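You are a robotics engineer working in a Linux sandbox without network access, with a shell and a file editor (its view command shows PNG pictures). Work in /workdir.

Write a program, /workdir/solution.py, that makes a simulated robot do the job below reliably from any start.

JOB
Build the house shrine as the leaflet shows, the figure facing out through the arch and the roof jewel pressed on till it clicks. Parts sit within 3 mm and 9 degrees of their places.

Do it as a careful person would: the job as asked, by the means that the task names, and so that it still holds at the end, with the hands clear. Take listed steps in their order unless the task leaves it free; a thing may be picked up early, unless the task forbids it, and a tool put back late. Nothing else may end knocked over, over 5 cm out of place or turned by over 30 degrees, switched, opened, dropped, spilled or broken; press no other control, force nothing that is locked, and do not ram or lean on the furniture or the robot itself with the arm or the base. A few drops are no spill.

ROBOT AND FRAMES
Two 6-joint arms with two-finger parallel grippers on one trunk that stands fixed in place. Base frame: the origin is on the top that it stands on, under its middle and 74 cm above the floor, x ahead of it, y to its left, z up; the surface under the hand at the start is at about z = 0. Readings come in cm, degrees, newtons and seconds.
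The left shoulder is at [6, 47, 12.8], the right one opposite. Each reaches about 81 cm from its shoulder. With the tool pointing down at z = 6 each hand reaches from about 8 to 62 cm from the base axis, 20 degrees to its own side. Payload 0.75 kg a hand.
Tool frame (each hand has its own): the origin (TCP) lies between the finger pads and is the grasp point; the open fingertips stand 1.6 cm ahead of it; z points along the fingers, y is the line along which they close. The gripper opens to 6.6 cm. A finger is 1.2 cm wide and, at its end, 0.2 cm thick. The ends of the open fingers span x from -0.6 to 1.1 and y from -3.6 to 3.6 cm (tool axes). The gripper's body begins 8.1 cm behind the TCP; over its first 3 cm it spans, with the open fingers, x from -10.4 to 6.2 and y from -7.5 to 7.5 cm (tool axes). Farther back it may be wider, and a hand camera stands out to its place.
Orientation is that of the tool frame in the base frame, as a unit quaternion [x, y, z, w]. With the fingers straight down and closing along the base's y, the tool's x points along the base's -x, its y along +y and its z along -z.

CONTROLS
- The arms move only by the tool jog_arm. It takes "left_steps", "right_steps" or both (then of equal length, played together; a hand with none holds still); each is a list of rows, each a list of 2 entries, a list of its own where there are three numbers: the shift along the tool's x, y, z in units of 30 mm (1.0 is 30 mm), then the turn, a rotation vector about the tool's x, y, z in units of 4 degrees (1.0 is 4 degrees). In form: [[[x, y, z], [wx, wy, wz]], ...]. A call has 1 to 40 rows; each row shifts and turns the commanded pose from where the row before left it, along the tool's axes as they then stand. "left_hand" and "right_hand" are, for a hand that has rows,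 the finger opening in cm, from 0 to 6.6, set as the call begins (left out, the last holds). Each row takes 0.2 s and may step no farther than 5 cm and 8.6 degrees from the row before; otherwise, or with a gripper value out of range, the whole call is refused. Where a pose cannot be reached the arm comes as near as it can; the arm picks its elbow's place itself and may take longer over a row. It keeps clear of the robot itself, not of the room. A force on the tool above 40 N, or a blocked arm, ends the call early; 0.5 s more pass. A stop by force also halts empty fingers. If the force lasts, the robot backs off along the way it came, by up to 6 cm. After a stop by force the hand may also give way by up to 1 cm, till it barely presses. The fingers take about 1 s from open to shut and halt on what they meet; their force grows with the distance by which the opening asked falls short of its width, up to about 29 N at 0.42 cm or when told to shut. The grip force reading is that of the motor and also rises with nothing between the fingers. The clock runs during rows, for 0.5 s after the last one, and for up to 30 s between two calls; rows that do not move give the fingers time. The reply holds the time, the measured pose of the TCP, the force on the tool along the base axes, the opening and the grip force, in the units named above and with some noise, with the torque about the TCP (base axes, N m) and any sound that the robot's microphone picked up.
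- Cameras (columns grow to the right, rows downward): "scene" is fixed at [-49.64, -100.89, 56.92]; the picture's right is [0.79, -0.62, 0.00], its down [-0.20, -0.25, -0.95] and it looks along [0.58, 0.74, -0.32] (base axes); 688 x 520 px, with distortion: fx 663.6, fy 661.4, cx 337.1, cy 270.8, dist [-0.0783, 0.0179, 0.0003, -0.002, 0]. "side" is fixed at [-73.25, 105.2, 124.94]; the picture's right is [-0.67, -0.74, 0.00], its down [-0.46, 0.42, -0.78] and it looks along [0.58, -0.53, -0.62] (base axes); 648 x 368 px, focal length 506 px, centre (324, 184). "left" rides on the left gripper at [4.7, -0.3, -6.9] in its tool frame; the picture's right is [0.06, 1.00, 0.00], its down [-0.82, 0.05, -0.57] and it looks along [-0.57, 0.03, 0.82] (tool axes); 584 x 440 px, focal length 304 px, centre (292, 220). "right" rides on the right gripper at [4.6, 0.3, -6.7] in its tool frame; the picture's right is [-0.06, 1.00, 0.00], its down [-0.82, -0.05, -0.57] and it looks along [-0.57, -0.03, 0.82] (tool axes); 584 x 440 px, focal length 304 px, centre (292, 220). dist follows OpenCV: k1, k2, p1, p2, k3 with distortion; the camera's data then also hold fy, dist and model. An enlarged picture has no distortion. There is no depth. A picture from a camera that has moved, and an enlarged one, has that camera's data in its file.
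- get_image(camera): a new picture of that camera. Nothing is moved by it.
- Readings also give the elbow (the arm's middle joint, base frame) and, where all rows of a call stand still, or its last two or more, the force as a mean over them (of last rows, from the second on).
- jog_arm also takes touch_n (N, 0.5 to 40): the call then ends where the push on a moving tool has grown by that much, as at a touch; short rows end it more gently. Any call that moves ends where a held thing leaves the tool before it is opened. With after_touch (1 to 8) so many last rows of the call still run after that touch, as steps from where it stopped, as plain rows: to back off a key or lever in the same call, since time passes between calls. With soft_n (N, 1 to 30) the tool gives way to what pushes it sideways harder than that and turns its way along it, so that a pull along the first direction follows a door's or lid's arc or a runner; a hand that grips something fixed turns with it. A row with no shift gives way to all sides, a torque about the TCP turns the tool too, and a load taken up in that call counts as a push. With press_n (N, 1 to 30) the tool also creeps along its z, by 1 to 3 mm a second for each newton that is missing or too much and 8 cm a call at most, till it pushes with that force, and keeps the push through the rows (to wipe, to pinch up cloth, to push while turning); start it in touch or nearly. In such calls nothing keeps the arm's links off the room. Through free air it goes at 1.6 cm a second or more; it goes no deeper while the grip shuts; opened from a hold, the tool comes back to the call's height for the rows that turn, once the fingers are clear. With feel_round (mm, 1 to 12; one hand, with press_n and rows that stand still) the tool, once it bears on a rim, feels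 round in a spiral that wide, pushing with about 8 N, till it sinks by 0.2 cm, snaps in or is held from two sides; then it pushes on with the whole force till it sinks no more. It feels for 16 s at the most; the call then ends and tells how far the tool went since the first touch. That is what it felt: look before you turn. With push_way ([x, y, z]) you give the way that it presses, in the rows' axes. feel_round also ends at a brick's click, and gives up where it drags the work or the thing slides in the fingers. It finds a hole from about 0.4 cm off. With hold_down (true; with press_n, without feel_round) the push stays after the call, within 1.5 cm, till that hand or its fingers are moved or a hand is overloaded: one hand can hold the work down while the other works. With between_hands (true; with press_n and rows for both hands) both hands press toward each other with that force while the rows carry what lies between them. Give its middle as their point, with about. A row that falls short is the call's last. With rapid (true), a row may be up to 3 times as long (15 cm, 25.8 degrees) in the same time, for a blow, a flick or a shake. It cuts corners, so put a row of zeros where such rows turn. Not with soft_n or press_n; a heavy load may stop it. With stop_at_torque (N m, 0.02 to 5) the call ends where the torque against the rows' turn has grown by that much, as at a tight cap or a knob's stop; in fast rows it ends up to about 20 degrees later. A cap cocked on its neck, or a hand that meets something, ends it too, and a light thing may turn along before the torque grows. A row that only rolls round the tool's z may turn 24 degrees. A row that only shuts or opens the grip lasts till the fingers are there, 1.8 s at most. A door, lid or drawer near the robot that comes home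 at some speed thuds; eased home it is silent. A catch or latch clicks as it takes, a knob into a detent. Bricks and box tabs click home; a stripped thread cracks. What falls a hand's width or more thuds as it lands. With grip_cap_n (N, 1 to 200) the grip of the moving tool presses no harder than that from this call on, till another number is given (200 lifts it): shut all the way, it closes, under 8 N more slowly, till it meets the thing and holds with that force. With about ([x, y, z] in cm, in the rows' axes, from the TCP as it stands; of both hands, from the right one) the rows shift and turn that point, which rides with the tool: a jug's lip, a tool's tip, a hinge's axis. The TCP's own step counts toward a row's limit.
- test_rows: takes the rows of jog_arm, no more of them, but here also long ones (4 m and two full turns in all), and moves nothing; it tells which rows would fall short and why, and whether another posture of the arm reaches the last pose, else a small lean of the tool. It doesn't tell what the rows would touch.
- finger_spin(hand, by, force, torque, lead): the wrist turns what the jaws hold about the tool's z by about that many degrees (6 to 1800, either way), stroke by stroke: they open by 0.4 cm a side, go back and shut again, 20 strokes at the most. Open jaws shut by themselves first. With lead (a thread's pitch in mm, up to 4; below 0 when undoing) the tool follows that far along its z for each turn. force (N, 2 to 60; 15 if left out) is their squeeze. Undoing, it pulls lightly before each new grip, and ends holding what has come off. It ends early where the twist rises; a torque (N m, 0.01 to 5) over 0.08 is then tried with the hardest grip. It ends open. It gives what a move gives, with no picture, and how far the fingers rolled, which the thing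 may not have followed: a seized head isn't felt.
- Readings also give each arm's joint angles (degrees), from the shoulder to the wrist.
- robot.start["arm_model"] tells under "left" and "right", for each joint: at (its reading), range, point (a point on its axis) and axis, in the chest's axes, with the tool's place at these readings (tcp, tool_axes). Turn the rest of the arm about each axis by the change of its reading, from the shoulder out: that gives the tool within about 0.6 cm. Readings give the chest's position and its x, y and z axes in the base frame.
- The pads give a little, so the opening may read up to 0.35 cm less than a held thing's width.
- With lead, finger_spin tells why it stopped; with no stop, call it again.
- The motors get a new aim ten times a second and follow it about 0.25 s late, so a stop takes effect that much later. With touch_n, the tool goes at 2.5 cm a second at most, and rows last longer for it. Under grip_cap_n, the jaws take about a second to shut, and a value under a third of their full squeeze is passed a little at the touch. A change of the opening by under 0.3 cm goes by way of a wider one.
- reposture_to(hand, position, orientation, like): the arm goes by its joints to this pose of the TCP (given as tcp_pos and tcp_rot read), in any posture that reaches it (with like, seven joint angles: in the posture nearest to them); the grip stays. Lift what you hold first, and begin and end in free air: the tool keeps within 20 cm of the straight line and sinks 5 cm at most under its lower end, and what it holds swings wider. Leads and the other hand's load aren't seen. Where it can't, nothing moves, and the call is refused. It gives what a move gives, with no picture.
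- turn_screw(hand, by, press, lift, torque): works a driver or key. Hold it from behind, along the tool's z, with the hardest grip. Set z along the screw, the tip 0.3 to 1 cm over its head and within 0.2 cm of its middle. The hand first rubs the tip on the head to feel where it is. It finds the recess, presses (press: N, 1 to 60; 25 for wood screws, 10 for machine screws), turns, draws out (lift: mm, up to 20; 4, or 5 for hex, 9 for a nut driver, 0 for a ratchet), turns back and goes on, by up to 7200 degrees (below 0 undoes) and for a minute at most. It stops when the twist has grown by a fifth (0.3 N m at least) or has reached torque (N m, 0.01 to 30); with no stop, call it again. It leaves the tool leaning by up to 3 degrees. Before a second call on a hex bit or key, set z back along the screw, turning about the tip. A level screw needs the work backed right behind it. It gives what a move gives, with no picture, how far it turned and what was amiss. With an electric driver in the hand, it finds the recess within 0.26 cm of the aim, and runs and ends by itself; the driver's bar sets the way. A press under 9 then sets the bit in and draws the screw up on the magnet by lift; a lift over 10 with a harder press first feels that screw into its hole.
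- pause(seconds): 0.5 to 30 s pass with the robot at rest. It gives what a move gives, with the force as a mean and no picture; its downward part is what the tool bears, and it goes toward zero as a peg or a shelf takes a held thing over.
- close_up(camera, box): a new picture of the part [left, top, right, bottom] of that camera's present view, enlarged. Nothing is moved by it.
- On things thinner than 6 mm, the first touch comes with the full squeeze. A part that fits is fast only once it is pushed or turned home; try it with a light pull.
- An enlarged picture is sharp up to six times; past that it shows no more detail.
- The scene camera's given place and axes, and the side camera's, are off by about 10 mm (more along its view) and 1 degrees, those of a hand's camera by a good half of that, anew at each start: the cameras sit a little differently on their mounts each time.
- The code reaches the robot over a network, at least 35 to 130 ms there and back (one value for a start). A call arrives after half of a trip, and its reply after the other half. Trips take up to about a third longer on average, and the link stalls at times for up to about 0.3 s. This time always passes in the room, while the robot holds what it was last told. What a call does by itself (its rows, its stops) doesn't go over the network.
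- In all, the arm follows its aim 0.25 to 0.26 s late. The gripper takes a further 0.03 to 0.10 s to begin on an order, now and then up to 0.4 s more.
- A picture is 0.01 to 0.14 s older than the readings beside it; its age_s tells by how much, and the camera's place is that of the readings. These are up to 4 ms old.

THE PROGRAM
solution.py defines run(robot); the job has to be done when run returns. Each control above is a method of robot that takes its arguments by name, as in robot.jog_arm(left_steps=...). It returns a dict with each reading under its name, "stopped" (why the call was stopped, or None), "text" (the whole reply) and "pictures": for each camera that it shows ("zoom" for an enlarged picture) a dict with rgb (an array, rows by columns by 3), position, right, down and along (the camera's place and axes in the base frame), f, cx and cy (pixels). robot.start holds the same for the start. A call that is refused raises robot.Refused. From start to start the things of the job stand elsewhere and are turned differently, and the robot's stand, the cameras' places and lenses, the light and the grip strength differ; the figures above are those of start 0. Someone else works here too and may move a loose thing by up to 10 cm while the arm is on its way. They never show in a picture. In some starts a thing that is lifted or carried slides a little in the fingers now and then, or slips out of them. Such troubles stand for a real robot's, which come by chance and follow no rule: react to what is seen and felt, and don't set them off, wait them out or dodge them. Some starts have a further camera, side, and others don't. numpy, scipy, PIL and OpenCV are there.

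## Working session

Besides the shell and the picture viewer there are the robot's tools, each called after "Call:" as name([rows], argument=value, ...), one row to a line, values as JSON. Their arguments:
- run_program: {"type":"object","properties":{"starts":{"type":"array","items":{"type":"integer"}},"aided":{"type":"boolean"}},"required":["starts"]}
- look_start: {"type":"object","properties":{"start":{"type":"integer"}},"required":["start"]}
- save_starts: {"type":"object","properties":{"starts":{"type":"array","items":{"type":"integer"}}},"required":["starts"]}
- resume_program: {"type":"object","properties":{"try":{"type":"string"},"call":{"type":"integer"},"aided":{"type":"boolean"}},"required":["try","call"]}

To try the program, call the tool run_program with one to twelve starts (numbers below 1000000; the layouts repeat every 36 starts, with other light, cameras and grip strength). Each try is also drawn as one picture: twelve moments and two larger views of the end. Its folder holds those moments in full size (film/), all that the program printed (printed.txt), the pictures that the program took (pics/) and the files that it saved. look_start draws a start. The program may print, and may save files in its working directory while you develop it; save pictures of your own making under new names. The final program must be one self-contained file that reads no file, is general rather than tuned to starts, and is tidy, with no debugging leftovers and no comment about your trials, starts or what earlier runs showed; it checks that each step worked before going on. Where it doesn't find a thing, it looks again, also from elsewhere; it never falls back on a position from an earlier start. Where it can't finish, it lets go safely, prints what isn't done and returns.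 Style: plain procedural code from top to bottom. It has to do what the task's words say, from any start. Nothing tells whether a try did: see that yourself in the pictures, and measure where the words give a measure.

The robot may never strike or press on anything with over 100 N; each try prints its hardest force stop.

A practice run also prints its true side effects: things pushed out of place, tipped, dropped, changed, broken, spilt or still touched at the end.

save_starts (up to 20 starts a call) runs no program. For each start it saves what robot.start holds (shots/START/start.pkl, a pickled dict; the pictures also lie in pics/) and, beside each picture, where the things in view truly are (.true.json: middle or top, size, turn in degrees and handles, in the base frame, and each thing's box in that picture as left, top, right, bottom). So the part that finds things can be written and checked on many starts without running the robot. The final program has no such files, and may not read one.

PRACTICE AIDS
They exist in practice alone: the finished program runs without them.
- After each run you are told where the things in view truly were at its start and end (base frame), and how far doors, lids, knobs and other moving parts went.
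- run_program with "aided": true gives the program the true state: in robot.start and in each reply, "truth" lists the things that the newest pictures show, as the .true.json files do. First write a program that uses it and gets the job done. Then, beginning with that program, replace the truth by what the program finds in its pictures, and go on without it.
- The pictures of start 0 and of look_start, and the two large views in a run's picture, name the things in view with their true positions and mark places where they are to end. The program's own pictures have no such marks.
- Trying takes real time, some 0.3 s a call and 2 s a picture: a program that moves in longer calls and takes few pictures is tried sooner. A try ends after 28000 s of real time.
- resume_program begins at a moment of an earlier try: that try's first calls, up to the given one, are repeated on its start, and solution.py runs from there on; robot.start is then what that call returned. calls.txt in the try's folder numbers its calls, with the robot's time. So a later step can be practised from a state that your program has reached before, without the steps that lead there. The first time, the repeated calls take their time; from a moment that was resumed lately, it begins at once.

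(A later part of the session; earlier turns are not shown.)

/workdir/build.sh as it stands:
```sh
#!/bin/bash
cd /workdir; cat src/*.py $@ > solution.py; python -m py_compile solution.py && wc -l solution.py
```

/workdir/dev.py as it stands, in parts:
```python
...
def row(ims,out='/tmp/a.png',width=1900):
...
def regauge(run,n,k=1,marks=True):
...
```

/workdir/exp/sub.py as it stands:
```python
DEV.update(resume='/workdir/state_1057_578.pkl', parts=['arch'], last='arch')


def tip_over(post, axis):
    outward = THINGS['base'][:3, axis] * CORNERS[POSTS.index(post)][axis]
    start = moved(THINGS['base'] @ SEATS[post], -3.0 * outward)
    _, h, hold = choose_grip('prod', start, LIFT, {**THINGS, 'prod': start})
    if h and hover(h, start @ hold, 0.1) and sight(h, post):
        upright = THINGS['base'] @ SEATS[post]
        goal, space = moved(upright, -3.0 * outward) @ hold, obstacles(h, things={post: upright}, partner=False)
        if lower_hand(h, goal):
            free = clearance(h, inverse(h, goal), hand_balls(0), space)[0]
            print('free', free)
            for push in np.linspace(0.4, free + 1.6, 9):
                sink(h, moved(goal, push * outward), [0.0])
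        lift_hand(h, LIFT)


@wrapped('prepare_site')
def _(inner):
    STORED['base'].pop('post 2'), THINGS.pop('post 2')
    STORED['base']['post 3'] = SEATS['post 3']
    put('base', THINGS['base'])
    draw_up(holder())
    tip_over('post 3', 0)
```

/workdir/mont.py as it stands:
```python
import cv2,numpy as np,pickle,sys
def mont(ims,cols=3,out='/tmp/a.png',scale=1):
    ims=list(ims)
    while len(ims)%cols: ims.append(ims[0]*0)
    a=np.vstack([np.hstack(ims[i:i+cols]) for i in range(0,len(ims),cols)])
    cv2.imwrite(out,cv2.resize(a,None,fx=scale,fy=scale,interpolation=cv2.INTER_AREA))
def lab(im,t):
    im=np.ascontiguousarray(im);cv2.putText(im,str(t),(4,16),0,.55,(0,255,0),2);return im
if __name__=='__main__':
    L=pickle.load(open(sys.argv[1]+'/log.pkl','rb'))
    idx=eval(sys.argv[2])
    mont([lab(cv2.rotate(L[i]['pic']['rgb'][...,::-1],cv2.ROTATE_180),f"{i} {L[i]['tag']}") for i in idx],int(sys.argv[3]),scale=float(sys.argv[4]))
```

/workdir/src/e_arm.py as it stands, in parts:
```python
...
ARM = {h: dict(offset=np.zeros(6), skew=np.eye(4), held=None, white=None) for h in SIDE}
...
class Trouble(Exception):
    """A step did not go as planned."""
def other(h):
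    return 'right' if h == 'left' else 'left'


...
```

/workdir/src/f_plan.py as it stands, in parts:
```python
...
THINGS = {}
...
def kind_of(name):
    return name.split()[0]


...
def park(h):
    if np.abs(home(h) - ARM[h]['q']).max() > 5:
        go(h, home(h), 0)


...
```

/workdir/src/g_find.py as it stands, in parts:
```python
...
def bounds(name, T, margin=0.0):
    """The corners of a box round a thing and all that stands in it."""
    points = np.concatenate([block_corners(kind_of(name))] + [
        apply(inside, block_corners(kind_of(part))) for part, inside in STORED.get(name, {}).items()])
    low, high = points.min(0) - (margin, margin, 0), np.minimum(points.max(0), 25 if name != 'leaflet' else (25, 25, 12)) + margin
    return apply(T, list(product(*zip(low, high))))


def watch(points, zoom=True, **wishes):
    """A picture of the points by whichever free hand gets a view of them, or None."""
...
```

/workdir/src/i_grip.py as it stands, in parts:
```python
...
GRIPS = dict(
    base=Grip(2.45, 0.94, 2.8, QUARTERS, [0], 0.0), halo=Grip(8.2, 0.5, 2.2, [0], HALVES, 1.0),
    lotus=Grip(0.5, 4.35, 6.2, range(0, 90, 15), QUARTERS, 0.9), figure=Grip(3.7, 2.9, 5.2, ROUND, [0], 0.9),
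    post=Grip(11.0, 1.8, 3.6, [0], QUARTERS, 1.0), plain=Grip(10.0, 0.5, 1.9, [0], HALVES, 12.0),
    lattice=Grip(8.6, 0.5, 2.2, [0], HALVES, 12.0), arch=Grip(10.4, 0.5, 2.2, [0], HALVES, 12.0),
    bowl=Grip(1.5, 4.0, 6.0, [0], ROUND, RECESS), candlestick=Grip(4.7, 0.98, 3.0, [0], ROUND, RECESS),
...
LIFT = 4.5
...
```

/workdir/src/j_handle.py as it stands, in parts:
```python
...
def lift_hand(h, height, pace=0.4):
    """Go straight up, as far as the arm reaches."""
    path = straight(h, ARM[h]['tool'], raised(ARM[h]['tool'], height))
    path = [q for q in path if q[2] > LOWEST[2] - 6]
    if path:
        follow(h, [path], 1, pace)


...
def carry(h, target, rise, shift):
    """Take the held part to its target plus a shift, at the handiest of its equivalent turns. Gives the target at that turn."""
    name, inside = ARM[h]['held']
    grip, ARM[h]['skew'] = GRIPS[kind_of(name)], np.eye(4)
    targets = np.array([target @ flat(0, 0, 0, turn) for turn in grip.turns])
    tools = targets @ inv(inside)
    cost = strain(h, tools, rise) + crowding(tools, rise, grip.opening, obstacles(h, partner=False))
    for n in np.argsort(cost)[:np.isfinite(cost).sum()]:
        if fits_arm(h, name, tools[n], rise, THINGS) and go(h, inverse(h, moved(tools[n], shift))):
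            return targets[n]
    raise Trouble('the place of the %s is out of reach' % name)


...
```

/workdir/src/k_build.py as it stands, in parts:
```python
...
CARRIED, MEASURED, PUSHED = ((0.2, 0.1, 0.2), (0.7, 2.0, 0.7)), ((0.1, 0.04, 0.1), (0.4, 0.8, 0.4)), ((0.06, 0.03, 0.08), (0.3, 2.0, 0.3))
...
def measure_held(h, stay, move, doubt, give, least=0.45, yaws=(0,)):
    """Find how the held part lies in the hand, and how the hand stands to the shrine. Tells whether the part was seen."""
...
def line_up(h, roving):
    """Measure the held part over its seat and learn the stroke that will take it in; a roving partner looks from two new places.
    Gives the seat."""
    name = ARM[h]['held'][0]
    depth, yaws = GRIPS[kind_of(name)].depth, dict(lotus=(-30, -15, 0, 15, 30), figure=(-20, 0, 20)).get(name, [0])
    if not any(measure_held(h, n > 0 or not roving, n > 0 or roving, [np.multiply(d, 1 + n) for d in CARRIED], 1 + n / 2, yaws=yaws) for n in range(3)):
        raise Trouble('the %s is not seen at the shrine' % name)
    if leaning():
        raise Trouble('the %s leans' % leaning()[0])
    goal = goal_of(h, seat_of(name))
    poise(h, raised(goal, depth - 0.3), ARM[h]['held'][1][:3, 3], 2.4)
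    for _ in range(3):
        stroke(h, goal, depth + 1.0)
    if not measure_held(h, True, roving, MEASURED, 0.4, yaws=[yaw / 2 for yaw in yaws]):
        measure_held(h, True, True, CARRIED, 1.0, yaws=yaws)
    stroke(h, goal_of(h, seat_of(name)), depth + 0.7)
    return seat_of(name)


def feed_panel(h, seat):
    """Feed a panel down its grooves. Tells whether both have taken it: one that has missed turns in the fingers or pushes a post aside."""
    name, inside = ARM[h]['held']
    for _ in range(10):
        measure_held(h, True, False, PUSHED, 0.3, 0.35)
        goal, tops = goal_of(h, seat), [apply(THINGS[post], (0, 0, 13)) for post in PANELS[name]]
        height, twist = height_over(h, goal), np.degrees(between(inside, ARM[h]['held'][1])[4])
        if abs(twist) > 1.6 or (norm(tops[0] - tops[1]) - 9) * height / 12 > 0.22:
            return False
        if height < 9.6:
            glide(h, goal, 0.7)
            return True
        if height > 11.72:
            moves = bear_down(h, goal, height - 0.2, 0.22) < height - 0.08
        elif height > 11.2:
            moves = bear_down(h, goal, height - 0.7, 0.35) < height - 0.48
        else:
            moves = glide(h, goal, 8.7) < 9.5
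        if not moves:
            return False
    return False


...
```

```bash
cd /workdir && cat src/g_find.py; cat dev.py
```

```text
# ---------------------------------------------------------------- finding things

CELL = 0.5
GRID_X, GRID_Y, GRID_Z = np.arange(-12, 80, CELL), np.arange(-68, 76, CELL), np.arange(CELL / 2, 15, CELL)
GROUND = np.stack(np.meshgrid(GRID_X, GRID_Y, [0.5], indexing='ij'), -1)[:, :, 0]
LEANING = pose(R=rot('y', 29))
# The turns at which each kind is sought.
TURNS = dict(base=range(0, 360, 10), leaflet=range(-12, 13, 3), rack=range(0, 360, 6), holder=range(0, 180, 6),
             roof=range(0, 90, 10), ceiling=range(0, 90, 10))
# The turns that look much alike from afar, and are told apart from near.
SPINS = dict(base=(0, 180), rack=(0, 180), holder=(0, 180), figure=range(0, 360, 20), lotus=range(0, 90, 12), roof=range(0, 90, 10))
SEEN = set()
LARGE = ['leaflet', 'rack', 'holder', 'roof', 'ceiling']
SMALL = ['figure', 'candlestick 1', 'candlestick 2', 'bowl', 'lotus', 'lid', 'jewel']


def known(but=()):
    return [(SHAPES[kind_of(name)], T) for name, T in THINGS.items() if name not in but]


def usable(view, scene=()):
    """Where the picture shows neither the fingers nor the other arm nor the scene's things."""
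    mask = np.ones(view['img'].shape[:2], np.float32)
    for model, T in view['hand'] + list(scene):
        for piece in model:
            points = apply(T, piece['points'])
            if np.max((points - view['T'][:3, 3]) @ view['T'][:3, 2]) > 3:
                hull = cv2.convexHull(np.clip(project(view, points), -2e4, 2e4).astype(np.int32))
                cv2.fillConvexPoly(mask, hull, 0)
                cv2.polylines(mask, [hull], True, 0, 7)
    balls = np.concatenate(arm_balls(other(view['arm']), view['partner'], hand_balls(WIDE)) + (FIXED_BALLS,))
    depth = (balls[:, :3] - view['T'][:3, 3]) @ view['T'][:3, 2]
    for ball, far in zip(balls, depth):
        if far > ball[3] + 3:
            cv2.circle(mask, [int(v) for v in project(view, ball[:3])], int(ball[3] * view['f'] / far) + 2, 0, -1)
    return mask


def volume(views, scene=(), heights=GRID_Z):
    """For each cell over the table the mean of the tints that the views show there, and how well the table is seen."""
    total = np.zeros((len(heights), len(GRID_X), len(GRID_Y), 4), np.float32)
    seen = np.zeros(total.shape[:3], np.float32)
    for view in views:
        mask, R = usable(view, scene), view['T'][:3, :3]
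        image = tints(view, 1.0) * mask[..., None]
        lens = np.array([[view['f'], 0, view['c'][0] - 0.5], [0, view['f'], view['c'][1] - 0.5], [0, 0, 1]]) @ R.T
        depth = np.float32((GROUND - view['T'][:3, 3]) @ R[:, 2])
        for k, z in enumerate(heights):
            warp = lens @ np.c_[(0, CELL, 0), (CELL, 0, 0), (GRID_X[0], GRID_Y[0], z) - view['T'][:3, 3]]
            far = depth + np.float32((z - 0.5) * R[2, 2])
            weight = (far > 5) * (45 / np.maximum(far, 45)) ** 3
            how = dict(dsize=depth.shape[::-1], flags=cv2.INTER_LINEAR | cv2.WARP_INVERSE_MAP)
            total[k] += cv2.warpPerspective(image, warp, **how) * weight[..., None]
            seen[k] += cv2.warpPerspective(mask, warp, **how) * weight
    return np.moveaxis(total / (seen[..., None] + 0.3), 3, 0).copy(), seen[0]


def whole(name, but=()):
    """The model of a thing together with all that stands in it."""
    return SHAPES[kind_of(name)] + joined((SHAPES[kind_of(part)], T) for part, T in STORED.get(name, {}).items() if part not in but)


def probes(name):
    """Points on a thing's surface and points beside it, each with a tint and a weight."""
    if name == 'leaflet':
        inner = apply(LEANING, list(product([0], range(-20, 21, 4), (0.5, 1.5))) + list(product([0], (-20.3, 20.3), range(1, 12))))
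        outer = np.r_[list(product((-1, -2), range(-20, 21, 4), [0])), apply(LEANING, list(product([0], (-22.3, 22.3), range(1, 12))))]
        return np.r_[inner, outer], np.full(88, 3), np.repeat((1, -1), 44) / 44
    model, found = whole(name), []
    corners = np.concatenate([piece['points'] for piece in model])
    centre, size = (corners.min(0) + corners.max(0)) / 2, norm(np.ptp(corners, axis=0))
    pixels = np.random.default_rng(0).uniform(-0.5, 0.5, (500, 2)) * size
    for azimuth in range(20, 360, 45):
        back = rot('z', azimuth) @ rot('y', -40)
        view = dict(T=pose(centre + back[:, 0] * 200, back @ rot('y', -90)), f=200.0, c=np.zeros(2))
        depth, owner, stuff, normal = cast(view, pixels, [(model, np.eye(4))])
        points = view['T'][:3, 3] + rays(view, pixels) * depth[:, None]
        found.append(np.c_[points, normal, KINDS[stuff]][owner == 0])
    found = np.concatenate(found)
    points, tint, weights = [], [], []
    for t in range(3):
        alike = found[(found[:, 6] == t) & (found[:, 2] < GRID_Z[-1])]
        sides = alike[np.abs(alike[:, 5]) < 0.9]
        for part, depth, sign in ((alike, -0.2, 1), (sides, 1.1, -0.8)):
            part = part[::1 + len(part) // 70]
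            points.append(part[:, :3] + depth * (part[:, 3:6] if sign > 0 else unit(part[:, 3:6] * (1, 1, 0))))
            tint += [t] * len(part)
            weights += [sign * np.sqrt(len(alike) / len(found)) / max(len(part), 1)] * len(part)
    return np.concatenate(points), tint, weights


def peaks(cells, name, allowed=True):
    """The likeliest upright place of a thing in a volume, with its score."""
    points, tint, weights = probes(name)
    pad = 48
    cells = np.pad(cells, ((0, 0), (0, 0), (pad, pad), (pad, pad)))
    best, best_yaw = np.full(GROUND.shape[:2], -1, np.float32), np.zeros(GROUND.shape[:2])
    for yaw in TURNS.get(name, [0]):
        at = np.round(points @ rot('z', yaw).T / CELL + (pad, pad, -0.5)).astype(int)
        score = np.zeros_like(best)
        for (i, j, k), t, weight in zip(np.clip(at, 0, (2 * pad, 2 * pad, len(GRID_Z) - 1)), tint, weights):
            score += np.float32(weight) * cells[t, k, i:i + len(GRID_X), j:j + len(GRID_Y)]
        best_yaw[score > best] = yaw
        best = np.maximum(best, score)
    i, j = np.unravel_index(np.where(allowed, best, -1).argmax(), best.shape)
    return float(best[i, j]), flat(GRID_X[i], GRID_Y[j], 0, best_yaw[i, j])


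def free_ground(but=()):
    """The cells of the table within reach that nothing known stands on."""
    cells, space = GROUND.reshape(-1, 3), obstacles('left', but, partner=False)
    near = np.min([np.linalg.norm(cells - SHOULDER[h], axis=1) for h in SIDE], axis=0)
    free = (box_distance(cells, space) > 1) & (near < 70) & (near > 16) & (np.hypot(cells[:, 0], cells[:, 1]) > 8)
    if 'leaflet' in THINGS:
        local = apply(inv(THINGS['leaflet']), cells)
        free &= ((local[:, 0] < 0) | (np.abs(local[:, 1]) > 21)) & (cells[:, 0] < ROOM['wall'])
    return (free & (cells[:, 0] > 2) & (np.abs(cells[:, 1]) < 56)).reshape(GROUND.shape[:2])


def put(name, T):
    """Note where a thing is, with all that stands in it."""
    THINGS[name] = T
    for part, inside in STORED.get(name, {}).items():
        THINGS[part] = T @ inside


def forget(name):
    for part in [name] + list(STORED.get(name, {})):
        THINGS.pop(part, None)


def bounds(name, T, margin=0.0):
    """The corners of a box round a thing and all that stands in it."""
    points = np.concatenate([block_corners(kind_of(name))] + [
        apply(inside, block_corners(kind_of(part))) for part, inside in STORED.get(name, {}).items()])
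    low, high = points.min(0) - (margin, margin, 0), np.minimum(points.max(0), 25 if name != 'leaflet' else (25, 25, 12)) + margin
    return apply(T, list(product(*zip(low, high))))


def watch(points, zoom=True, **wishes):
    """A picture of the points by whichever free hand gets a view of them, or None."""
    hands = sorted((h for h in SIDE if not ARM[h]['held']), key=lambda h: norm(np.mean(points, axis=0) - SHOULDER[h]))
    for h, make_way in product(hands, (False, True)):
        if make_way and not ARM[other(h)]['held']:
            park(other(h))
        if face(h, points, **wishes):
            return look(h, points if zoom else None)
    return None


def cover(views, times, interest):
    """Add views till the table has been seen so many times wherever it is of interest."""
    interest = interest * free_ground()
    for _ in range(8):
        need = interest * np.clip(1 - volume(views, known(), [1.0])[1] / times, 0, 1)
        need = need * cv2.GaussianBlur(need, (0, 0), 5 / CELL)
        if need.max() < 0.2:
            break
        target = GROUND[np.unravel_index(need.argmax(), need.shape)]
        near = np.linalg.norm(GROUND - target, axis=2) < 12
        points = GROUND[near & (need > 0.2 * need.max())]
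        eyes = [v['T'][:3, 3] for v in views[-3:]]
        view = watch(points[::1 + len(points) // 30], False, far=(30, 44), rise=(45, 85), unlike=eyes)
        views += [view] if view else []
        interest = np.where(near, interest * 0.8, interest)


def examine(name, T):
    """Look from near at what may be the thing. Gives the pictures, and its pose if it is."""
    kind, views, points, family = kind_of(name), [], bounds(name, T, 1.0), [name] + list(STORED.get(name, {}))
    size = norm(np.ptp(points, axis=0))
    for _ in range(2):
        fresh = []
        for rise in ((50, 75), (30, 55), (30, 70))[:3 if kind == 'figure' else 2]:
            eyes = [v['T'][:3, 3] for v in views + fresh]
            view = watch(points, far=(18 + 0.5 * size, 30 + 0.6 * size), rise=rise, skip=family, unlike=eyes)
            fresh += [view] if view else []
        if not fresh:
            break
        views += fresh
        found = recognise(fresh, whole(name), T, spread((0.6, 0.6, 0.1), (0.3, 0.3, 3)), SPINS.get(kind, [0]), known(family))
        if found['share'] > 0.55 and (found['share'] + found['suits'] > 0.88 or name == 'leaflet'):
            return views, found['T']
        if found['share'] < 0.3:
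            break
        T = found['T'] if name == 'leaflet' else level(found['T'])
    return views, None


def seek(names, views, near=None):
    """Find things on the table, round a place if one is given; their likeliest places are examined from near."""
    interest = np.ones(GROUND.shape[:2]) if near is None else np.exp(-(np.linalg.norm(GROUND - near, axis=2) / 20) ** 4)
    refused = []
    for attempt in range(9):
        missing = [name for name in names if name not in THINGS]
        if not missing:
            break
        ROOM['floor'] = min(max(bounds(name, np.eye(4))[:, 2].max() for name in missing + [n for n in SMALL if n not in SEEN]), 25)
        cover(views, 2 + min(attempt, 4), interest if attempt < 3 else np.ones_like(interest))
        cells, _ = volume(views, known())
        for name in missing:
            allowed = free_ground() & (interest > 0.3 * (attempt < 3))
            for kind, place, when in refused:
                if kind == kind_of(name) and attempt - when < 6:
                    allowed &= np.linalg.norm(GROUND - place, axis=2) > 2 + 0.5 * when
            score, T = peaks(cells, name, allowed)
            if score > 0.12:
                closer, found = examine(name, T @ LEANING if name == 'leaflet' else T)
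                views += closer
                if found is None:
                    refused.append((kind_of(name), T[:3, 3], attempt))
                else:
                    put(name, found)
                    SEEN.add(name)
                    if name == 'leaflet':
                        ROOM['wall'] = found[0, 3] + 17
    ROOM['floor'] = 2.0
    missing = [name for name in names if name not in THINGS]
    if missing:
        raise Trouble('not found: ' + ', '.join(missing))
import pickle,glob,os,json
def load(names):
    for n in names: exec(compile(open(f'/workdir/src/{n}.py').read(),n,'exec'),globals())
load([os.path.basename(f)[:-3] for f in sorted(glob.glob('/workdir/src/*.py'))])
from mont import mont,lab
np.set_printoptions(precision=2,suppress=True,linewidth=170)
def white(im):
    a=im[:200].reshape(-1,3).astype(np.float32);k=(a.max(1)-a.min(1)<.25*a.mean(1))&(a.mean(1)>60)&(a.mean(1)<200)
    return np.median(a[k],0) if k.sum()>500 else np.float32([125,122,116])
def mkview(p,hand=(),w=None):
    R=np.c_[p['right'],p['down'],p['along']];U,_,V=np.linalg.svd(R)
    return dict(T=pose(p['position'],U@V),f=p['f'],c=np.array([p['cx'],p['cy']]),img=p['rgb'],layers={},hand=list(hand),white=white(p['rgb']) if w is None else w)
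def draw(view,model,T,others=(),im=None,col=(0,255,0),k=1,spacing=4):
    if im is None: im=cv2.resize(view['img'][...,::-1],None,fx=k,fy=k,interpolation=cv2.INTER_CUBIC)
    m=outline(view,model,T,list(others)+view['hand'],spacing)
    for u in project(view,apply(T,m['points']))*k-.5:
        if 0<=u[0]<im.shape[1]-1 and 0<=u[1]<im.shape[0]-1: im[int(round(u[1])),int(round(u[0]))]=col
    return im
def fit_dims(build,P,free,views,poses,reaches=(8,5,3,2.5,2),prior=None,others=None,sig=.5):
    "joint fit of dimensions and one pose per view"
    P=dict(P);P0=dict(P);poses=list(poses);G=list(poses);prior=spread(2,8) if prior is None else prior
    nf=len(free)
    for reach in reaches:
        M=build(P);dM=[build({**P,k:P[k]+1e-3}) for k in free]
        n=nf+6*len(views);H=np.zeros((n,n));g=np.zeros(n);info=[]
        for i,k in enumerate(free): H[i,i]+=1/sig**2; g[i]+=(P0[k]-P[k])/sig**2
        for v,view in enumerate(views):
            T=poses[v];m=outline(view,M,T,view['hand']+(others(v,T) if others else []),4);tg,w=match(view,m,T,reach)
            pts=apply(T,m['points']);miss=np.sum((tg-project(view,pts))*m['across'],1)
            Jp=pixel_rates(view,pts,m['across'],T[:3,3])
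            J=np.zeros((len(miss),n));J[:,nf+6*v:nf+6*v+6]=Jp
            for i,Mi in enumerate(dM):
                p=np.array([Mi[s[0]]['points'][s[1]]*(1-t)+Mi[s[0]]['points'][s[2]]*t for s,t in zip(m['source'],m['t'])])
                J[:,i]=np.sum(((p-m['points'])/1e-3)@T[:3,:3].T*Jp[:,:3],1)
            ww=w/(1+(miss/(.4*reach))**2)**2/4
            H+=J.T@(J*ww[:,None]);g+=J.T@(ww*miss)
            s=slice(nf+6*v,nf+6*v+6);H[s,s]+=prior;g[s]+=prior@between(T,G[v])
            info.append(round(float(np.mean(w*(abs(miss)<1.5))),2))
        x=np.linalg.solve(H,g)
        for i,k in enumerate(free): P[k]+=x[i]
        poses=[nudge(T,x[nf+6*v:nf+6*v+6]) for v,T in enumerate(poses)]
    sd=np.sqrt(np.diag(np.linalg.inv(H)))
    print({k:f'{P[k]:.3f}({sd[i]:.3f})' for i,k in enumerate(free)},info)
    return P,poses
def pnp(view,obj,pix):
    K=np.array([[view['f'],0,view['c'][0]],[0,view['f'],view['c'][1]],[0,0,1]])
    ok,r,t=cv2.solvePnP(np.array(obj,float),np.array(pix,float),K,None,flags=cv2.SOLVEPNP_SQPNP)
    return view['T']@pose(t.ravel(),from_vec(r.ravel()))
def search2d(view,model,T,radius=40,others=()):
    m=outline(view,model,T,list(others)+view['hand']);at=project(view,apply(T,m['points']))
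    off,raw=edge_strength(view,m,at,radius*1.45);raw=raw/(raw+.05)
    g=np.arange(-radius,radius+1,2.);S=np.stack(np.meshgrid(g,g),-1).reshape(-1,2)
    k=np.clip(np.round((S@m['across'].T-off[0])/(off[1]-off[0])).astype(int),0,len(off)-1)
    s=S[raw[np.arange(len(at)),k].mean(1).argmax()]
    c=apply(T,m['points']).mean(0);r=from_vec(np.cross(unit(c-view['T'][:3,3]),unit(rays(view,project(view,c)+s))))
    e=view['T'][:3,3];return pose(e-r@e,r)@T
def fit_dims2(build,P,free,groups,poses,prior,reaches=(8,5,3,2.5,2),sig=.5,guess=None,others=None):
    "groups: list of lists of views sharing one pose; build(P,view)"
    P=dict(P);P0=dict(P);poses=list(poses);G=list(guess or poses);nf=len(free)
    for reach in reaches:
        n=nf+6*len(groups);H=np.zeros((n,n));g=np.zeros(n);info=[]
        for i,k in enumerate(free): H[i,i]+=1/sig**2; g[i]+=(P0[k]-P[k])/sig**2
        for v,grp in enumerate(groups):
            T=poses[v];s=slice(nf+6*v,nf+6*v+6);H[s,s]+=prior;g[s]+=prior@between(T,G[v]);sh=[]
            for view in grp:
                M=build(P,view);dM=[build({**P,k:P[k]+1e-3},view) for k in free]
                m=outline(view,M,T,view['hand']+(others(view,T) if others else []),4)
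                if len(m['t'])<3: continue
                tg,w=match(view,m,T,reach)
                pts=apply(T,m['points']);miss=np.sum((tg-project(view,pts))*m['across'],1)
                Jp=pixel_rates(view,pts,m['across'],T[:3,3])
                J=np.zeros((len(miss),n));J[:,s]=Jp
                for i,Mi in enumerate(dM):
                    p=np.array([Mi[s_[0]]['points'][s_[1]]*(1-t)+Mi[s_[0]]['points'][s_[2]]*t for s_,t in zip(m['source'],m['t'])])
                    J[:,i]=np.sum(((p-m['points'])/1e-3)@T[:3,:3].T*Jp[:,:3],1)
                ww=w/(1+(miss/(.4*reach))**2)**2/4
                H+=J.T@(J*ww[:,None]);g+=J.T@(ww*miss);sh.append(np.mean(w*(abs(miss)<1.5)))
            info.append(round(float(np.mean(sh)),2))
        x=np.linalg.solve(H,g)
        for i,k in enumerate(free): P[k]+=x[i]
        poses=[nudge(T,x[nf+6*v:nf+6*v+6]) for v,T in enumerate(poses)]
    sd=np.sqrt(np.diag(np.linalg.inv(H)))
    print(' '.join(f'{k}={P[k]:.3f}({sd[i]:.3f})' for i,k in enumerate(free)),info)
    return P,poses
def readT(r,h): return pose(r[h+'_tcp_pos'],Rotation.from_quat(r[h+'_tcp_rot']).as_matrix())
DEG=np.array([1,1,1,57.296,57.296,57.296])
MOUNT0={h:pose((4.7,-0.28*s,-6.85),Rotation.from_euler('ZYZ',[176.55*s,35.1,-90],degrees=True).as_matrix()) for h,s in SIDE.items()}
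def fit_mount(ls,h):
    "ls: log entries; returns camera pose in tool frame"
    T=None
    vs=[]
    for l in ls:
        v=mkview(l['pic']);v['T']=np.eye(4);v['img']=v['img'][:265];vs.append((v,l['r'][h+'_finger_gap']))
    F=[solid(apply(inv(MOUNT0[h]),p['points']),'black',False) for p in fingers(vs[0][1],False)]
    T,s,_=locate([v for v,g in vs],F,np.eye(4),spread((.4,.4,.8),.5))
    return MOUNT0[h]@inv(T),s
def restore(path):
    "load a log of e6 kind: sets ARM/SHOULDER/THINGS, returns log with usable views"
    L=pickle.load(open(path if path.endswith('.pkl') else path+'/log.pkl','rb'))
    for h in SIDE: ARM[h].update(L['ARM'][h]); SHOULDER[h][:]=L['SHOULDER'][h]
    THINGS.clear(); THINGS.update(L['THINGS'])
    for k in ('views','close'):
        for v in L.get(k) or []:
            v['layers']={}; v['hand']=[(fingers(v['gap']),forward(v['arm'],v['read']+ARM[v['arm']]['offset']))]
    return L
_LOGS={}
def closeup(s,i,run='015'):
    "view i of a start, and the pose of its part"
    if (s,run) not in _LOGS: _LOGS[s,run]=restore(f'runs/{run}_start{s}')
    L=_LOGS[s,run];v=L['close'][i]
    for h in SIDE: ARM[h].update(L['ARM'][h]); SHOULDER[h][:]=L['SHOULDER'][h]
    if 'P' not in v:
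        if v['held']:
            tool=forward(other(v['arm']),v['partner']);v['P']=tool@v['held'][1];v['hand']=v['hand']+[(fingers(v['pgap']),tool)]
        elif v['own']: v['P']=v['hand'][0][1]@v['own'][1]
        else: v['P']=L['THINGS'].get(v['name'],v['T0'])
    return v,v['P']
def rect(v,T,w,z0,z1,k=80,axis=None,off=0,step=.5):
    e=apply(inv(T),v['T'][:3,3]);n=unit(e*(1,1,0)) if axis is None else np.array(axis,float)*np.sign(np.dot(axis,e));u=np.cross((0,0,1),n)
    X,Z=np.meshgrid(np.arange(-w,w,1/k)+.5/k,np.arange(z1,z0,-1/k)-.5/k)
    im=sample(v['img'][...,::-1].copy(),project(v,apply(T,X[...,None]*u+Z[...,None]*np.array([0,0,1])+n*off)))
    im=np.uint8(255*(im/255.)**.75);g=im.copy()
    for x in np.arange(-np.floor(w),w,step): cv2.line(g,(int((x+w)*k),0),(int((x+w)*k),im.shape[0]),(0,255,0) if abs(x-round(x))<.01 else (255,200,0))
    for z in np.arange(np.ceil(z0),z1,step):
        cv2.line(g,(0,int((z1-z)*k)),(im.shape[1],int((z1-z)*k)),(0,255,0) if abs(z-round(z))<.01 else (255,200,0))
    im=cv2.addWeighted(im,.65,g,.35,0)
    for z in np.arange(np.ceil(z0),z1): cv2.putText(im,'%d'%z,(2,int((z1-z)*k)-2),0,.45,(255,255,255))
    cv2.putText(im,'el%d'%np.degrees(np.arcsin(unit(e-(0,0,(z0+z1)/2))[2])),(im.shape[1]-60,14),0,.5,(0,0,255),2)
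    return im
def row(ims,out='/tmp/a.png',width=1900):
    rows,cur=[],[]
    for im in ims:
        if cur and sum(i.shape[1]+4 for i in cur)+im.shape[1]>width: rows.append(cur);cur=[]
        cur.append(im)
    rows.append(cur);R=[]
    for r in rows:
        H=max(i.shape[0] for i in r);a=np.hstack([cv2.copyMakeBorder(i,0,H-i.shape[0]+4,0,4,0) for i in r]);R.append(cv2.copyMakeBorder(a,0,0,0,max(0,width+4-a.shape[1]),0)[:,:width+4])
    cv2.imwrite(out,np.vstack(R))
def shrink(v,P,scale=30):
    k=min(1,scale*norm(P[:3,3]-v['T'][:3,3])/v['f'])
    return dict(v,img=cv2.resize(v['img'],None,fx=k,fy=k,interpolation=cv2.INTER_AREA),f=v['f']*k,c=v['c']*k,layers={})
def rec(run,n):
    "load a recorded gauge/sight: restores the state, returns the record with usable views"
    R=pickle.load(open(glob.glob(f'/workdir/runs/{run}/rec/{n:03d}_*')[0],'rb'));S=pickle.loads(R['state'])
    for h in SIDE: ARM[h].update(S['ARM'][h]); SHOULDER[h][:]=S['SHOULDER'][h]
    for k in ('THINGS','STORED','ROOM'): globals()[k].clear(); globals()[k].update(S[k])
    for v in R['views']:
        v['img']=cv2.imdecode(v['img'],1);v['layers']={}
        if 'hands' in v: v['hand']=[(fingers(g),T) for g,T in zip((v['gap'],ARM[other(v['arm'])]['gap']),v['hands'])]
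        else: v['hand']=[(fingers(v['gap']),forward(v['arm'],v['read']+ARM[v['arm']]['offset']))]
    return R
def regauge(run,n,k=1,marks=True):
    "replay a record; gives the record, the pose and pictures with the fitted outlines"
    R=rec(run,n);ims=[];name=R['name'];M=SHAPES[kind_of(name)]
    if R['kind']!='gauge':
        o=owner_of(name);T=R['T'] if R['T'] is not None else R['guess']
        return R,T,[draw(v,whole(o),T,k=k) for v in R['views']]
    T=gauge(name,R['views'],R['guess'],R['doubt'],R['held'],R['least'],R['yaws'])
    for v in R['views']:
        sh=(whole('base',[name]),THINGS['base']);P=R['guess'] if T is None else T;P=v['drift']@P if R['held'] else P
        if not marks: ims.append(cv2.resize(v['img'][...,::-1],None,fx=k,fy=k,interpolation=cv2.INTER_CUBIC));continue
        im=draw(v,*sh,[(M,P)],col=(255,255,0),k=k);ims.append(draw(v,M,P,[sh],im=im,k=k))
    return R,T,ims
def state_of(run,tag):
    S=pickle.load(open(f'/workdir/runs/{run}/state_{tag}.pkl','rb'))
    for h in SIDE: ARM[h].update(S['ARM'][h]); SHOULDER[h][:]=S['SHOULDER'][h]
    for k in ('THINGS','STORED','ROOM','SEEN','LOST'): globals()[k].clear(); globals()[k].update(S[k])
    return S
```

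```bash
cd /workdir && for r in runs/029*; do awk '/=====/{name=$4" "$5; first=1} /gauge/&&first{first=0; print name, $0}' $r/trace.txt | grep -E "^(plain|lattice|arch|ceiling|roof|post)" | sed -E 's/.*gauge [0-9]+ ([a-z]+).*moved \[ *([^ ]+) +([^ ]+) +([^ ]+).*off \[ *([^ ]+) +([^ ]+) +([^ ]+).*/\1 \4 \5 \6 \7/' | awk '{printf "%s(%s|%s,%s,%s) ", substr($1,1,2),$2,$3,$4,$5}'; echo; done
```

```text
po(0.14|-0.77,0.58,3.25) po(0.15|1.07,0.78,3.44) po(0.07|-0.29,-0.74,3.31) po(0.12|0.38,-0.68,3.83) pl(-0.07|0.45,-0.17,14.05) la(0.11|-0.16,-0.64,14.57) la(0.21|-0.06,-0.54,14.32) ar(0.11|0.43,-0.26,14.61) ce(0.04|-0.04,0.01,3.42) ro(-0.03|0.07,0.11,3.46) 
po(0.07|-0.9,0.28,3.52) po(0.07|1.3,0.09,3.4) po(0.16|-0.44,-1.02,3.6) po(0.15|0.84,-0.74,3.19) pl(0.17|-0.29,-0.11,14.34) la(0.2|-0.14,0.12,14.6) la(0.32|-0.22,0.26,14.68) ar(0.16|-0.09,0.08,15.1) ce(-0.|-0.08,-0.05,3.4) ro(-0.09|-0.01,0.,3.08) 
po(0.17|-0.9,0.26,3.92) po(0.18|0.69,0.47,3.96) po(0.04|-0.8,-0.7,3.3) po(0.09|0.31,-0.78,3.36) pl(-0.37|0.29,0.15,13.93) la(0.04|0.26,0.01,14.58) la(0.27|0.4,0.24,14.82) ar(-0.12|0.38,0.03,14.65) ce(0.04|-0.11,-0.03,2.68) ro(-0.11|-0.09,-0.06,3.7) 
po(0.13|-0.78,0.19,2.79) po(0.22|1.25,0.28,3.09) po(0.3|-0.22,-0.88,3.65) po(0.14|0.87,-1.04,3.66) pl(-0.03|-0.4,0.11,14.37) la(0.23|-0.09,-0.05,14.84) la(0.08|0.01,-0.04,14.39) ar(-0.32|-0.34,-0.24,14.67) ce(0.22|0.18,-0.17,3.38) ro(0.06|0.,-0.21,3.48) 
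po(0.11|-1.02,0.38,3.44) po(0.14|0.83,0.48,3.86) po(0.19|-0.42,-0.44,3.53) po(0.26|0.24,-0.44,2.97) pl(-0.06|0.22,-0.01,14.31) la(0.04|0.03,-0.2,14.23) la(0.21|0.11,0.12,14.82) ar(-0.31|0.03,-0.19,14.55) ce(0.11|-0.19,0.25,3.3) ro(0.16|-0.15,0.25,3.34) 
po(0.01|-1.09,0.4,3.61) po(0.02|0.85,0.39,3.64) po(-0.08|-0.6,-0.72,3.41) po(-0.06|0.6,-0.65,3.02) pl(-0.12|0.71,0.23,14.09) la(0.02|0.04,0.39,14.71) la(-0.05|0.44,0.24,14.62) ar(0.|0.24,0.03,14.69) ce(0.11|0.01,-0.02,2.57) ro(-0.16|-0.04,0.18,3.49) 

po(0.13|-1.1,0.53,3.55) po(0.08|0.92,0.4,3.52) po(0.12|-0.93,-0.8,3.56) po(0.15|0.56,-0.61,3.86) pl(0.05|0.31,0.34,14.15) la(0.47|0.16,-0.27,14.88) la(0.14|0.23,0.12,14.7) ar(0.1|0.19,0.26,14.08) ce(0.09|-0.02,0.21,3.44) ro(-0.01|0.04,-0.06,3.44) 
```

```bash
cd /workdir && python - <<'E'
import re
p='src/j_handle.py';s=open(p).read()
s=s.replace("""    grip, ARM[h]['skew'] = GRIPS[kind_of(name)], np.eye(4)
    targets""","""    grip, ARM[h]['skew'] = GRIPS[kind_of(name)], np.eye(4)
    park(other(h))
    targets""")
open(p,'w').write(s)
p='src/k_build.py';s=open(p).read()
s=s.replace("""    if not measure_held(h, True, roving, MEASURED, 0.4, yaws=[yaw / 2 for yaw in yaws]):
        measure_held(h, True, True, CARRIED, 1.0, yaws=yaws)
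""","""    if not (measure_held(h, True, roving, MEASURED, 0.4, yaws=[yaw / 2 for yaw in yaws]) or measure_held(h, True, True, CARRIED, 1.0, 0.35, yaws)):
        raise Trouble('the %s is not seen over its seat' % name)
""")
s=s.replace("""        measure_held(h, True, False, PUSHED, 0.3, 0.35)
        goal, tops""","""        if not (measure_held(h, True, False, PUSHED, 0.3, 0.35) or measure_held(h, True, True, PUSHED, 1.0, 0.3)):
            return False
        goal, tops""")
open(p,'w').write(s)
p='exp/sub.py';s=open(p).read()
s=s.replace("np.linspace(0.4, free + 1.6, 9)","np.linspace(0.4, free + 1.3, 8)").replace("""        lift_hand(h, LIFT)
""","""        lift_hand(h, LIFT)
        v = watch(bounds('base', THINGS['base']), rise=(20, 45))
        cv2.imwrite('tipped.png', v['img'][..., ::-1])
""")
open(p,'w').write(s)
E
grep -n "FAILED" -B6 -A8 runs/029*/trace.txt | cut -c1-200 | head -60; ./build.sh exp/log.py exp/sub.py
```

```text
runs/029_start1057/trace.txt-421-1491.0 #674   sight 96 candlestick 1 right True share 0.98 suits 0.50 [ 0.04 -0.09 -0.02  0.09  0.07 -0.02]
runs/029_start1057/trace.txt-422-1492.7 #675   poise 1 [ 0.05 -0.15  2.49 -2.53 -0.21 -0.35] q [35. 34. 68. -0. 69.  6.]
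runs/029_start1057/trace.txt-423-1494.3 #676     sink 1.70: 2.00 [-0.03  0.16 -1.39  0.16 -0.28] fz 2.0
runs/029_start1057/trace.txt-424-1496.0 #677     sink 0.60: 0.58 [ 0.16  0.06 -0.82 -0.16 -0.26] fz 1.7
runs/029_start1057/trace.txt-425-1497.6 #678     sink -0.02: -0.12 [ 0.02 -0.   -0.12 -0.16  0.02] fz 1.5
runs/029_start1057/trace.txt-426-1499.7 #679   grasped candlestick 1 right gap 0.9 21.1 tilt 12
runs/029_start1057/trace.txt:427:1515.2 #684   gauge 97 candlestick 1 FAILED -+
runs/029_start1057/trace.txt-428-1524.5 #688   gauge 98 candlestick 1 +++ OK 0.78 [0.63 0.88 0.86] moved [ 0.04 -0.04 -0.18  0.93 -0.22 -0.13] off [-0.04  0.22  2.8   1.79 -0.38 -0.  ] sd [0.16 0.16 0
runs/029_start1057/trace.txt-429-1529.7 #689   poise 1 [ 0.18  0.22  2.35  0.15 -1.74  0.15] q [ 84.  21.  85. -12.  72.  72.]
runs/029_start1057/trace.txt-430-1531.5 #690     sink 1.60: 1.69 [ 0.1   0.41  0.57 -0.93 -0.18] fz 1.8
runs/029_start1057/trace.txt-431-1533.4 #691     sink 1.60: 1.32 [-0.03 -0.15 -0.21 -0.62 -0.04] fz 1.8
runs/029_start1057/trace.txt-432-1535.3 #692     sink 1.60: 1.77 [-0.15 -0.05 -0.32 -0.63  0.05] fz 0.9
runs/029_start1057/trace.txt-433-1542.8 #696   gauge 99 candlestick 1 +++ OK 0.83 [0.95 0.77 0.8 ] moved [ 0.01 -0.01 -0.02 -0.06  0.14 -0.  ] off [-0.03 -0.07  1.62 -0.53 -0.7   0.  ] sd [0.15 0.15 0
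runs/029_start1057/trace.txt-434-1548.7 #697     sink 1.30: 1.40 [-0.11 -0.13 -0.28 -0.49  0.04] fz 1.8
runs/029_start1057/trace.txt-435-1551.6 #698     sink 0.25: 0.53 [-0.11  0.2   0.4   0.58  0.18] fz 8.5
runs/029_start1057/trace.txt-436-1553.2 #699     sink 0.13: 0.04 [0.02 0.15 0.4  0.69 0.02] fz 4.9
runs/029_start1057/trace.txt-437-1554.9 #700     sink -0.30: 0.02 [-0.08  0.18  0.56  1.14  0.08] fz 12.1
runs/029_start1057/trace.txt-438-1556.5 #701     sink -0.45: -0.12 [-0.12  0.16  0.62  1.73 -0.08] fz 12.8
runs/029_start1057/trace.txt:439:1556.5 #703   gauge 100 candlestick 1 FAILED -+
runs/029_start1057/trace.txt-440-1556.5 #703   >> insert True
runs/029_start1057/trace.txt-441-1564.3 #708   gauge 101 candlestick 1 -+ OK 0.97 [0.97] moved [-0.03 -0.    0.05 -0.08  0.29 -0.  ] off [-0.03 -0.    0.05 -0.08  0.29 -0.  ] sd [0.37 0.24 0.69]
runs/029_start1057/trace.txt-442-1564.3 #708   >> confirm True
runs/029_start1057/trace.txt-443-1564.3 #708 CHECKPOINT candlestick 1 cpu 338
runs/029_start1057/trace.txt-444-1564.3 #708 ===== candlestick 2
runs/029_start1057/trace.txt-445-1578.1 #712   sight 102 candlestick 2 right True share 0.88 suits 0.45 [ 0.07  0.09  0.01 -0.07  0.05  0.01]
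runs/029_start1057/trace.txt-446-1579.9 #713   poise 1 [ 0.01 -0.02  2.92 -2.74 -1.17  0.09] q [ 47.  18.  93.  13.  72. -92.]
runs/029_start1057/trace.txt-447-1581.6 #714     sink 1.70: 1.82 [-0.14  0.07 -1.37 -0.29  0.38] fz 0.8
2406 solution.py
```

Call:
resume_program(try="029_start1057", call=578)

```text
start 1057: the program ran to its end; ended at 1422 s after 80 calls; force stops 0; side effects: none; picture: runs/032_start1057/film.png
truly, at the start (base frame, cm): shrine base middle [39.7, -1.1, 1.7], turned -98.0 degrees; lotus seat middle [15.1, -5.0, 1.3], turned -154.0 degrees; robed figure middle [58.6, -21.3, 3.7], turned -144.0 degrees; leaf halo middle [34.6, -41.9, 6.6], turned 4.0 degrees; lattice panel middle [33.4, -24.2, 6.5], turned 4.0 degrees; arch panel middle [33.7, -28.6, 6.5], turned 4.0 degrees; lattice panel middle [34.0, -33.0, 6.5], turned 4.0 degrees; plain panel middle [34.3, -37.3, 6.5], turned 4.0 degrees; grooved post middle [22.2, 32.7, 8.0], turned -115.0 degrees; grooved post middle [20.0, 28.2, 8.0], turned -115.0 degrees; grooved post middle [17.9, 23.7, 8.0], turned -115.0 degrees; grooved post middle [15.7, 19.2, 8.0], turned -115.0 degrees; ceiling board middle [37.0, 21.7, 1.2], turned -109.0 degrees; shrine roof middle [44.3, 42.0, 3.0], turned 22.0 degrees; candlestick middle [50.3, -15.6, 3.2], turned 150.0 degrees; candlestick middle [31.3, -13.3, 3.2], turned 36.0 degrees
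truly, at the end (base frame, cm): shrine base middle [22.3, -4.7, 1.7], turned -75.0 degrees; lotus seat middle [24.9, -4.0, 3.7], turned -77.0 degrees; robed figure middle [24.9, -4.0, 7.8], turned -80.0 degrees; leaf halo middle [27.8, -3.3, 7.0], turned -75.0 degrees; lattice panel middle [26.3, -8.3, 8.3], turned 15.0 degrees; arch panel middle [20.8, -5.2, 8.3], turned 105.0 degrees; lattice panel middle [24.1, 0.4, 8.3], turned 14.0 degrees; plain panel middle [29.4, -2.8, 8.3], turned 104.0 degrees; grooved post middle [22.0, -9.5, 8.4], turned -166.0 degrees; grooved post middle [19.7, -0.8, 8.4], turned 15.0 degrees; grooved post middle [38.5, -5.2, 1.9], turned 102.0 degrees; grooved post middle [28.4, 1.5, 8.4], turned 105.0 degrees; ceiling board middle [37.0, 21.7, 1.2], turned -109.0 degrees; shrine roof middle [44.3, 42.0, 3.0], turned 22.0 degrees; candlestick middle [50.3, -15.6, 3.2], turned 150.0 degrees; candlestick middle [31.3, -13.3, 3.2], turned 36.0 degrees
built 10 False  ar. cpu 11 MB 209
```

```bash
cd /workdir; cut -c1-220 runs/032*/trace.txt | head -70; ls runs/032*
```

```text
1303.0 #583   sight 1 post 3 left True share 0.64 suits 0.61 [ 0.02 -0.1  -0.05  0.1  -0.1   0.21]
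1305.8 #585   poise 2 [-0.04  0.03  2.9   0.07  0.09 -0.  ] q [74. 27. 63. -0. 79. -1.]
1307.4 #586     sink 1.70: 1.90 [ 0.09 -0.15  0.05 -0.23 -0.3 ] fz 2.2
1309.1 #587     sink 0.60: 0.78 [ 0.03 -0.07 -0.17 -0.12 -0.3 ] fz 2.1
1310.7 #588     sink 0.18: -0.06 [-0.1  -0.   -0.13 -0.05  0.14] fz 1.0
1310.7 #588 free 1.057518372834985
1312.0 #589     sink 0.00: -0.25 [ 0.1  -0.03 -0.06  0.44  0.22] fz 0.9
1313.2 #590     sink 0.00: -0.44 [-0.06 -0.03 -0.11  1.67  0.12] fz -0.9
1314.5 #591     sink 0.00: -0.46 [-0.06  0.06  0.14  2.3   0.21] fz -0.2
1315.7 #592     sink 0.00: -0.49 [-0.08  0.02  0.04  3.22  0.1 ] fz -1.2
1316.9 #593     sink 0.00: -0.51 [-0.17 -0.01  0.02  4.21  0.16] fz -1.6
1318.2 #594     sink 0.00: -0.50 [-0.11 -0.01 -0.04  4.87  0.15] fz -1.9
1319.4 #595     sink 0.00: -0.51 [ 0.01 -0.04 -0.16  5.21  0.14] fz -0.4
1320.7 #596     sink 0.00: -0.57 [-0.06 -0.03 -0.27  6.14  0.19] fz -1.4
1327.4 #599 ===== arch
1340.2 #605   gauge 2 arch ++ OK 0.77 [0.88 0.72] moved [ 0.54 -0.3  -0.15  0.25 -1.85  1.04] off [ 0.55 -0.32 14.11  0.47 -1.88  0.35] sd [0.88 2.95 1.33] [ 0.06 -0.  ] [ 0.05 -0.02]
1343.6 #607   poise 2 [ 0.25 -0.01  2.21  0.4   0.23  0.31] q [ 69.  16.  58.   4. 101. -35.]
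1345.5 #608     sink 13.00: 12.92 [-0.04  0.12  0.34  0.31  0.35] fz 2.2
1347.3 #609     sink 13.00: 13.07 [-0.11 -0.03  0.32  0.32 -0.13] fz 2.3
1349.2 #610     sink 13.00: 13.23 [-0.09 -0.08  0.48  0.3  -0.07] fz 2.4
1355.4 #614   gauge 3 arch +++ LOW 0.36 [0.88 0.13 0.63] moved [ 0.11 -0.06 -0.06 -0.02 -0.11 -0.19] off [ 0.08 -0.25 13.04  0.26 -0.11 -0.26] sd [0.37 0.9  0.47] [ 0.06 -0.  ] [ 0.05 -0.02]
1364.8 #618   gauge 4 arch +++ OK 0.72 [0.69 0.74 0.77] moved [ 1.34 -0.1   0.2   0.15 -6.74 -0.72] off [ 1.29 -0.36 13.19  0.34 -6.97 -0.99] sd [0.45 0.28 0.33] [ 0.09 -0.02] [ 0.11 -0.02]
1367.9 #619     sink 12.70: 12.84 [-0.12  0.07 -1.95 -2.42 -0.01] fz 2.3
1370.8 #620     sink 11.90: 12.02 [-0.   -0.02 -2.02 -3.06  0.03] fz 2.0
1370.8 #622   gauge 5 arch ++ OK 0.74 [0.75 0.73] moved [ 0.   -0.   -0.03  0.1  -0.24 -0.01] off [ 0.01 -0.09 12.07 -1.91 -3.3   0.25] sd [0.31 0.31 0.36] [ 0.09 -0.01] [ 0.08 -0.04]
1373.4 #623     sink 11.77: 11.85 [-0.03  0.   -1.92 -3.3   0.02] fz 1.9
1373.4 #625   gauge 6 arch ++ OK 0.75 [0.76 0.73] moved [ 0.02 -0.01  0.02 -0.01 -0.07 -0.01] off [ 0.   -0.07 11.95 -1.92 -3.37  0.09] sd [0.3  0.3  0.34] [ 0.09 -0.02] [ 0.08 -0.03]
1376.0 #626     sink 11.65: 11.75 [ 0.    0.01 -1.93 -3.36  0.01] fz 2.7
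1376.0 #628   gauge 7 arch ++ OK 0.74 [0.75 0.72] moved [-0.02  0.01  0.01  0.01 -0.01  0.01] off [-0.01 -0.04 11.84 -1.91 -3.38  0.27] sd [0.3  0.3  0.35] [ 0.08 -0.  ] [ 0.08 -0.04]
1378.6 #629     sink 11.54: 11.35 [-0.01 -0.01 -2.18 -3.44 -0.03] fz 1.9
1378.6 #631   gauge 8 arch ++ OK 0.74 [0.76 0.7 ] moved [ 0.01  0.02 -0.01  0.04 -0.05  0.02] off [ 0.02 -0.06 11.42 -2.13 -3.49  0.26] sd [0.3  0.31 0.35] [0.08 0.  ] [ 0.08 -0.03]
1381.2 #632     sink 10.99: 10.85 [ 0.08 -0.12 -2.49 -3.77  0.05] fz 1.8
1382.8 #633     sink 10.54: 10.36 [ 0.02 -0.11 -2.5  -3.77 -0.09] fz 2.1
1382.8 #635   gauge 9 arch ++ OK 0.74 [0.76 0.72] moved [-0.01  0.01  0.    0.01  0.01  0.03] off [ 0.03 -0.07 10.45 -2.47 -3.77 -0.02] sd [0.29 0.34 0.35] [ 0.04 -0.12] [ 0.1  -0.13]
1385.7 #636     sink 9.06: 8.03 [ 0.06 -0.04 -0.56 -1.39 -0.09] fz 1.8
1385.7 #638   gauge 10 arch ++ OK 0.74 [0.75 0.73] moved [-0.01  0.03 -0.    0.34  0.04 -0.08] off [ 0.06 -0.05  8.05 -0.22 -1.35  0.43] sd [0.27 0.39 0.33] [0.07 0.01] [ 0.09 -0.08]
1388.6 #639     sink 6.72: 6.61 [ 0.03 -0.12 -0.15 -0.31  0.22] fz 0.9
1390.5 #640     sink 5.31: 5.52 [-0.03  0.08  0.22 -0.02  0.32] fz 0.6
1392.3 #641     sink 4.22: 4.22 [-0.02  0.04  0.2   0.31 -0.1 ] fz 0.3
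1394.2 #642     sink 2.92: 3.52 [-0.1   0.01  0.24  0.62 -0.08] fz 2.5
1396.0 #643     sink 2.22: 2.84 [-0.12  0.12  0.58  0.75 -0.09] fz 1.8
1397.9 #644     sink 1.54: 1.74 [-0.07  0.06  0.28  0.37 -0.11] fz 1.5
1399.7 #645     sink 0.70: 0.78 [ 0.03  0.06  0.22  0.06 -0.22] fz 1.7
1399.7 #645   >> feed_panel True
1401.4 #646     sink 0.38: 0.34 [ 0.02 -0.02  0.15  0.15 -0.2 ] fz 1.8
1403.0 #647     sink -0.06: 0.02 [-0.07  0.1   0.31  0.13 -0.21] fz 11.7
1404.7 #648     sink -0.30: 0.03 [-0.1   0.09  0.24  0.22 -0.2 ] fz 6.6
1406.3 #649     sink -0.45: 0.02 [-0.12  0.05  0.17  0.31 -0.19] fz 9.6
1406.3 #651   gauge 11 arch ++ OK 0.76 [0.7  0.82] moved [ 0.13 -0.03 -0.   -0.31 -0.53  0.04] off [ 0.04 -0.07  0.   -0.15 -0.22  0.38] sd [0.28 0.46 0.36] [0.06 0.1 ] [0.08 0.04]
1406.3 #651   >> insert True
1412.8 #656   gauge 12 arch ++ OK 0.71 [0.57 0.9 ] moved [-0.01 -0.11  0.03  0.03  0.29  0.41] off [ 0.01 -0.04  0.03  0.03  0.29 -0.11] sd [0.25 0.46 0.38] [ 0.04 -0.01] [ 0.08 -0.  ]
1412.8 #656   >> confirm True
1412.8 #656 CHECKPOINT arch cpu 11
1412.8 #656 Stopped: last part
1421.7 #658 Not done: arch, bowl, candlestick 1, candlestick 2, lid, ceiling, roof, jewel
calls.txt
film
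film.png
pics
printed.txt
rec
solution.py
state_arch.pkl
tipped.png
trace.txt
```

View /workdir/runs/032_start1057/tipped.png

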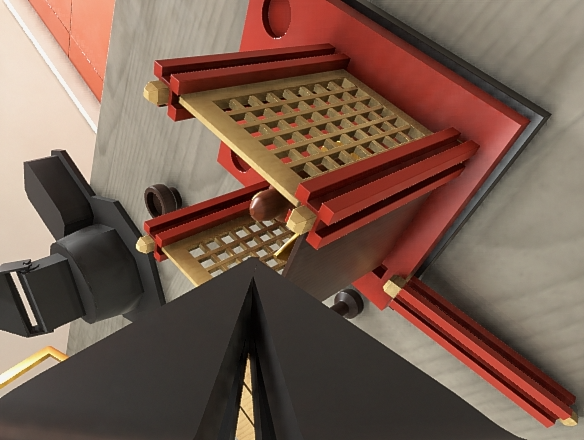

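```bash
cd /workdir && cat > t.py <<'E'
from dev import *
R,T,ims=regauge('031_start1057',2)
ims=[cv2.resize(v['img'][...,::-1],None,fx=.9,fy=.9) for v in R['views']]
row(ims)
E
python t.py; ls runs/031*/rec | head -3
```

```text
001_sight_post3.pkl
002_examine_base.pkl
003_gauge_arch.pkl
```

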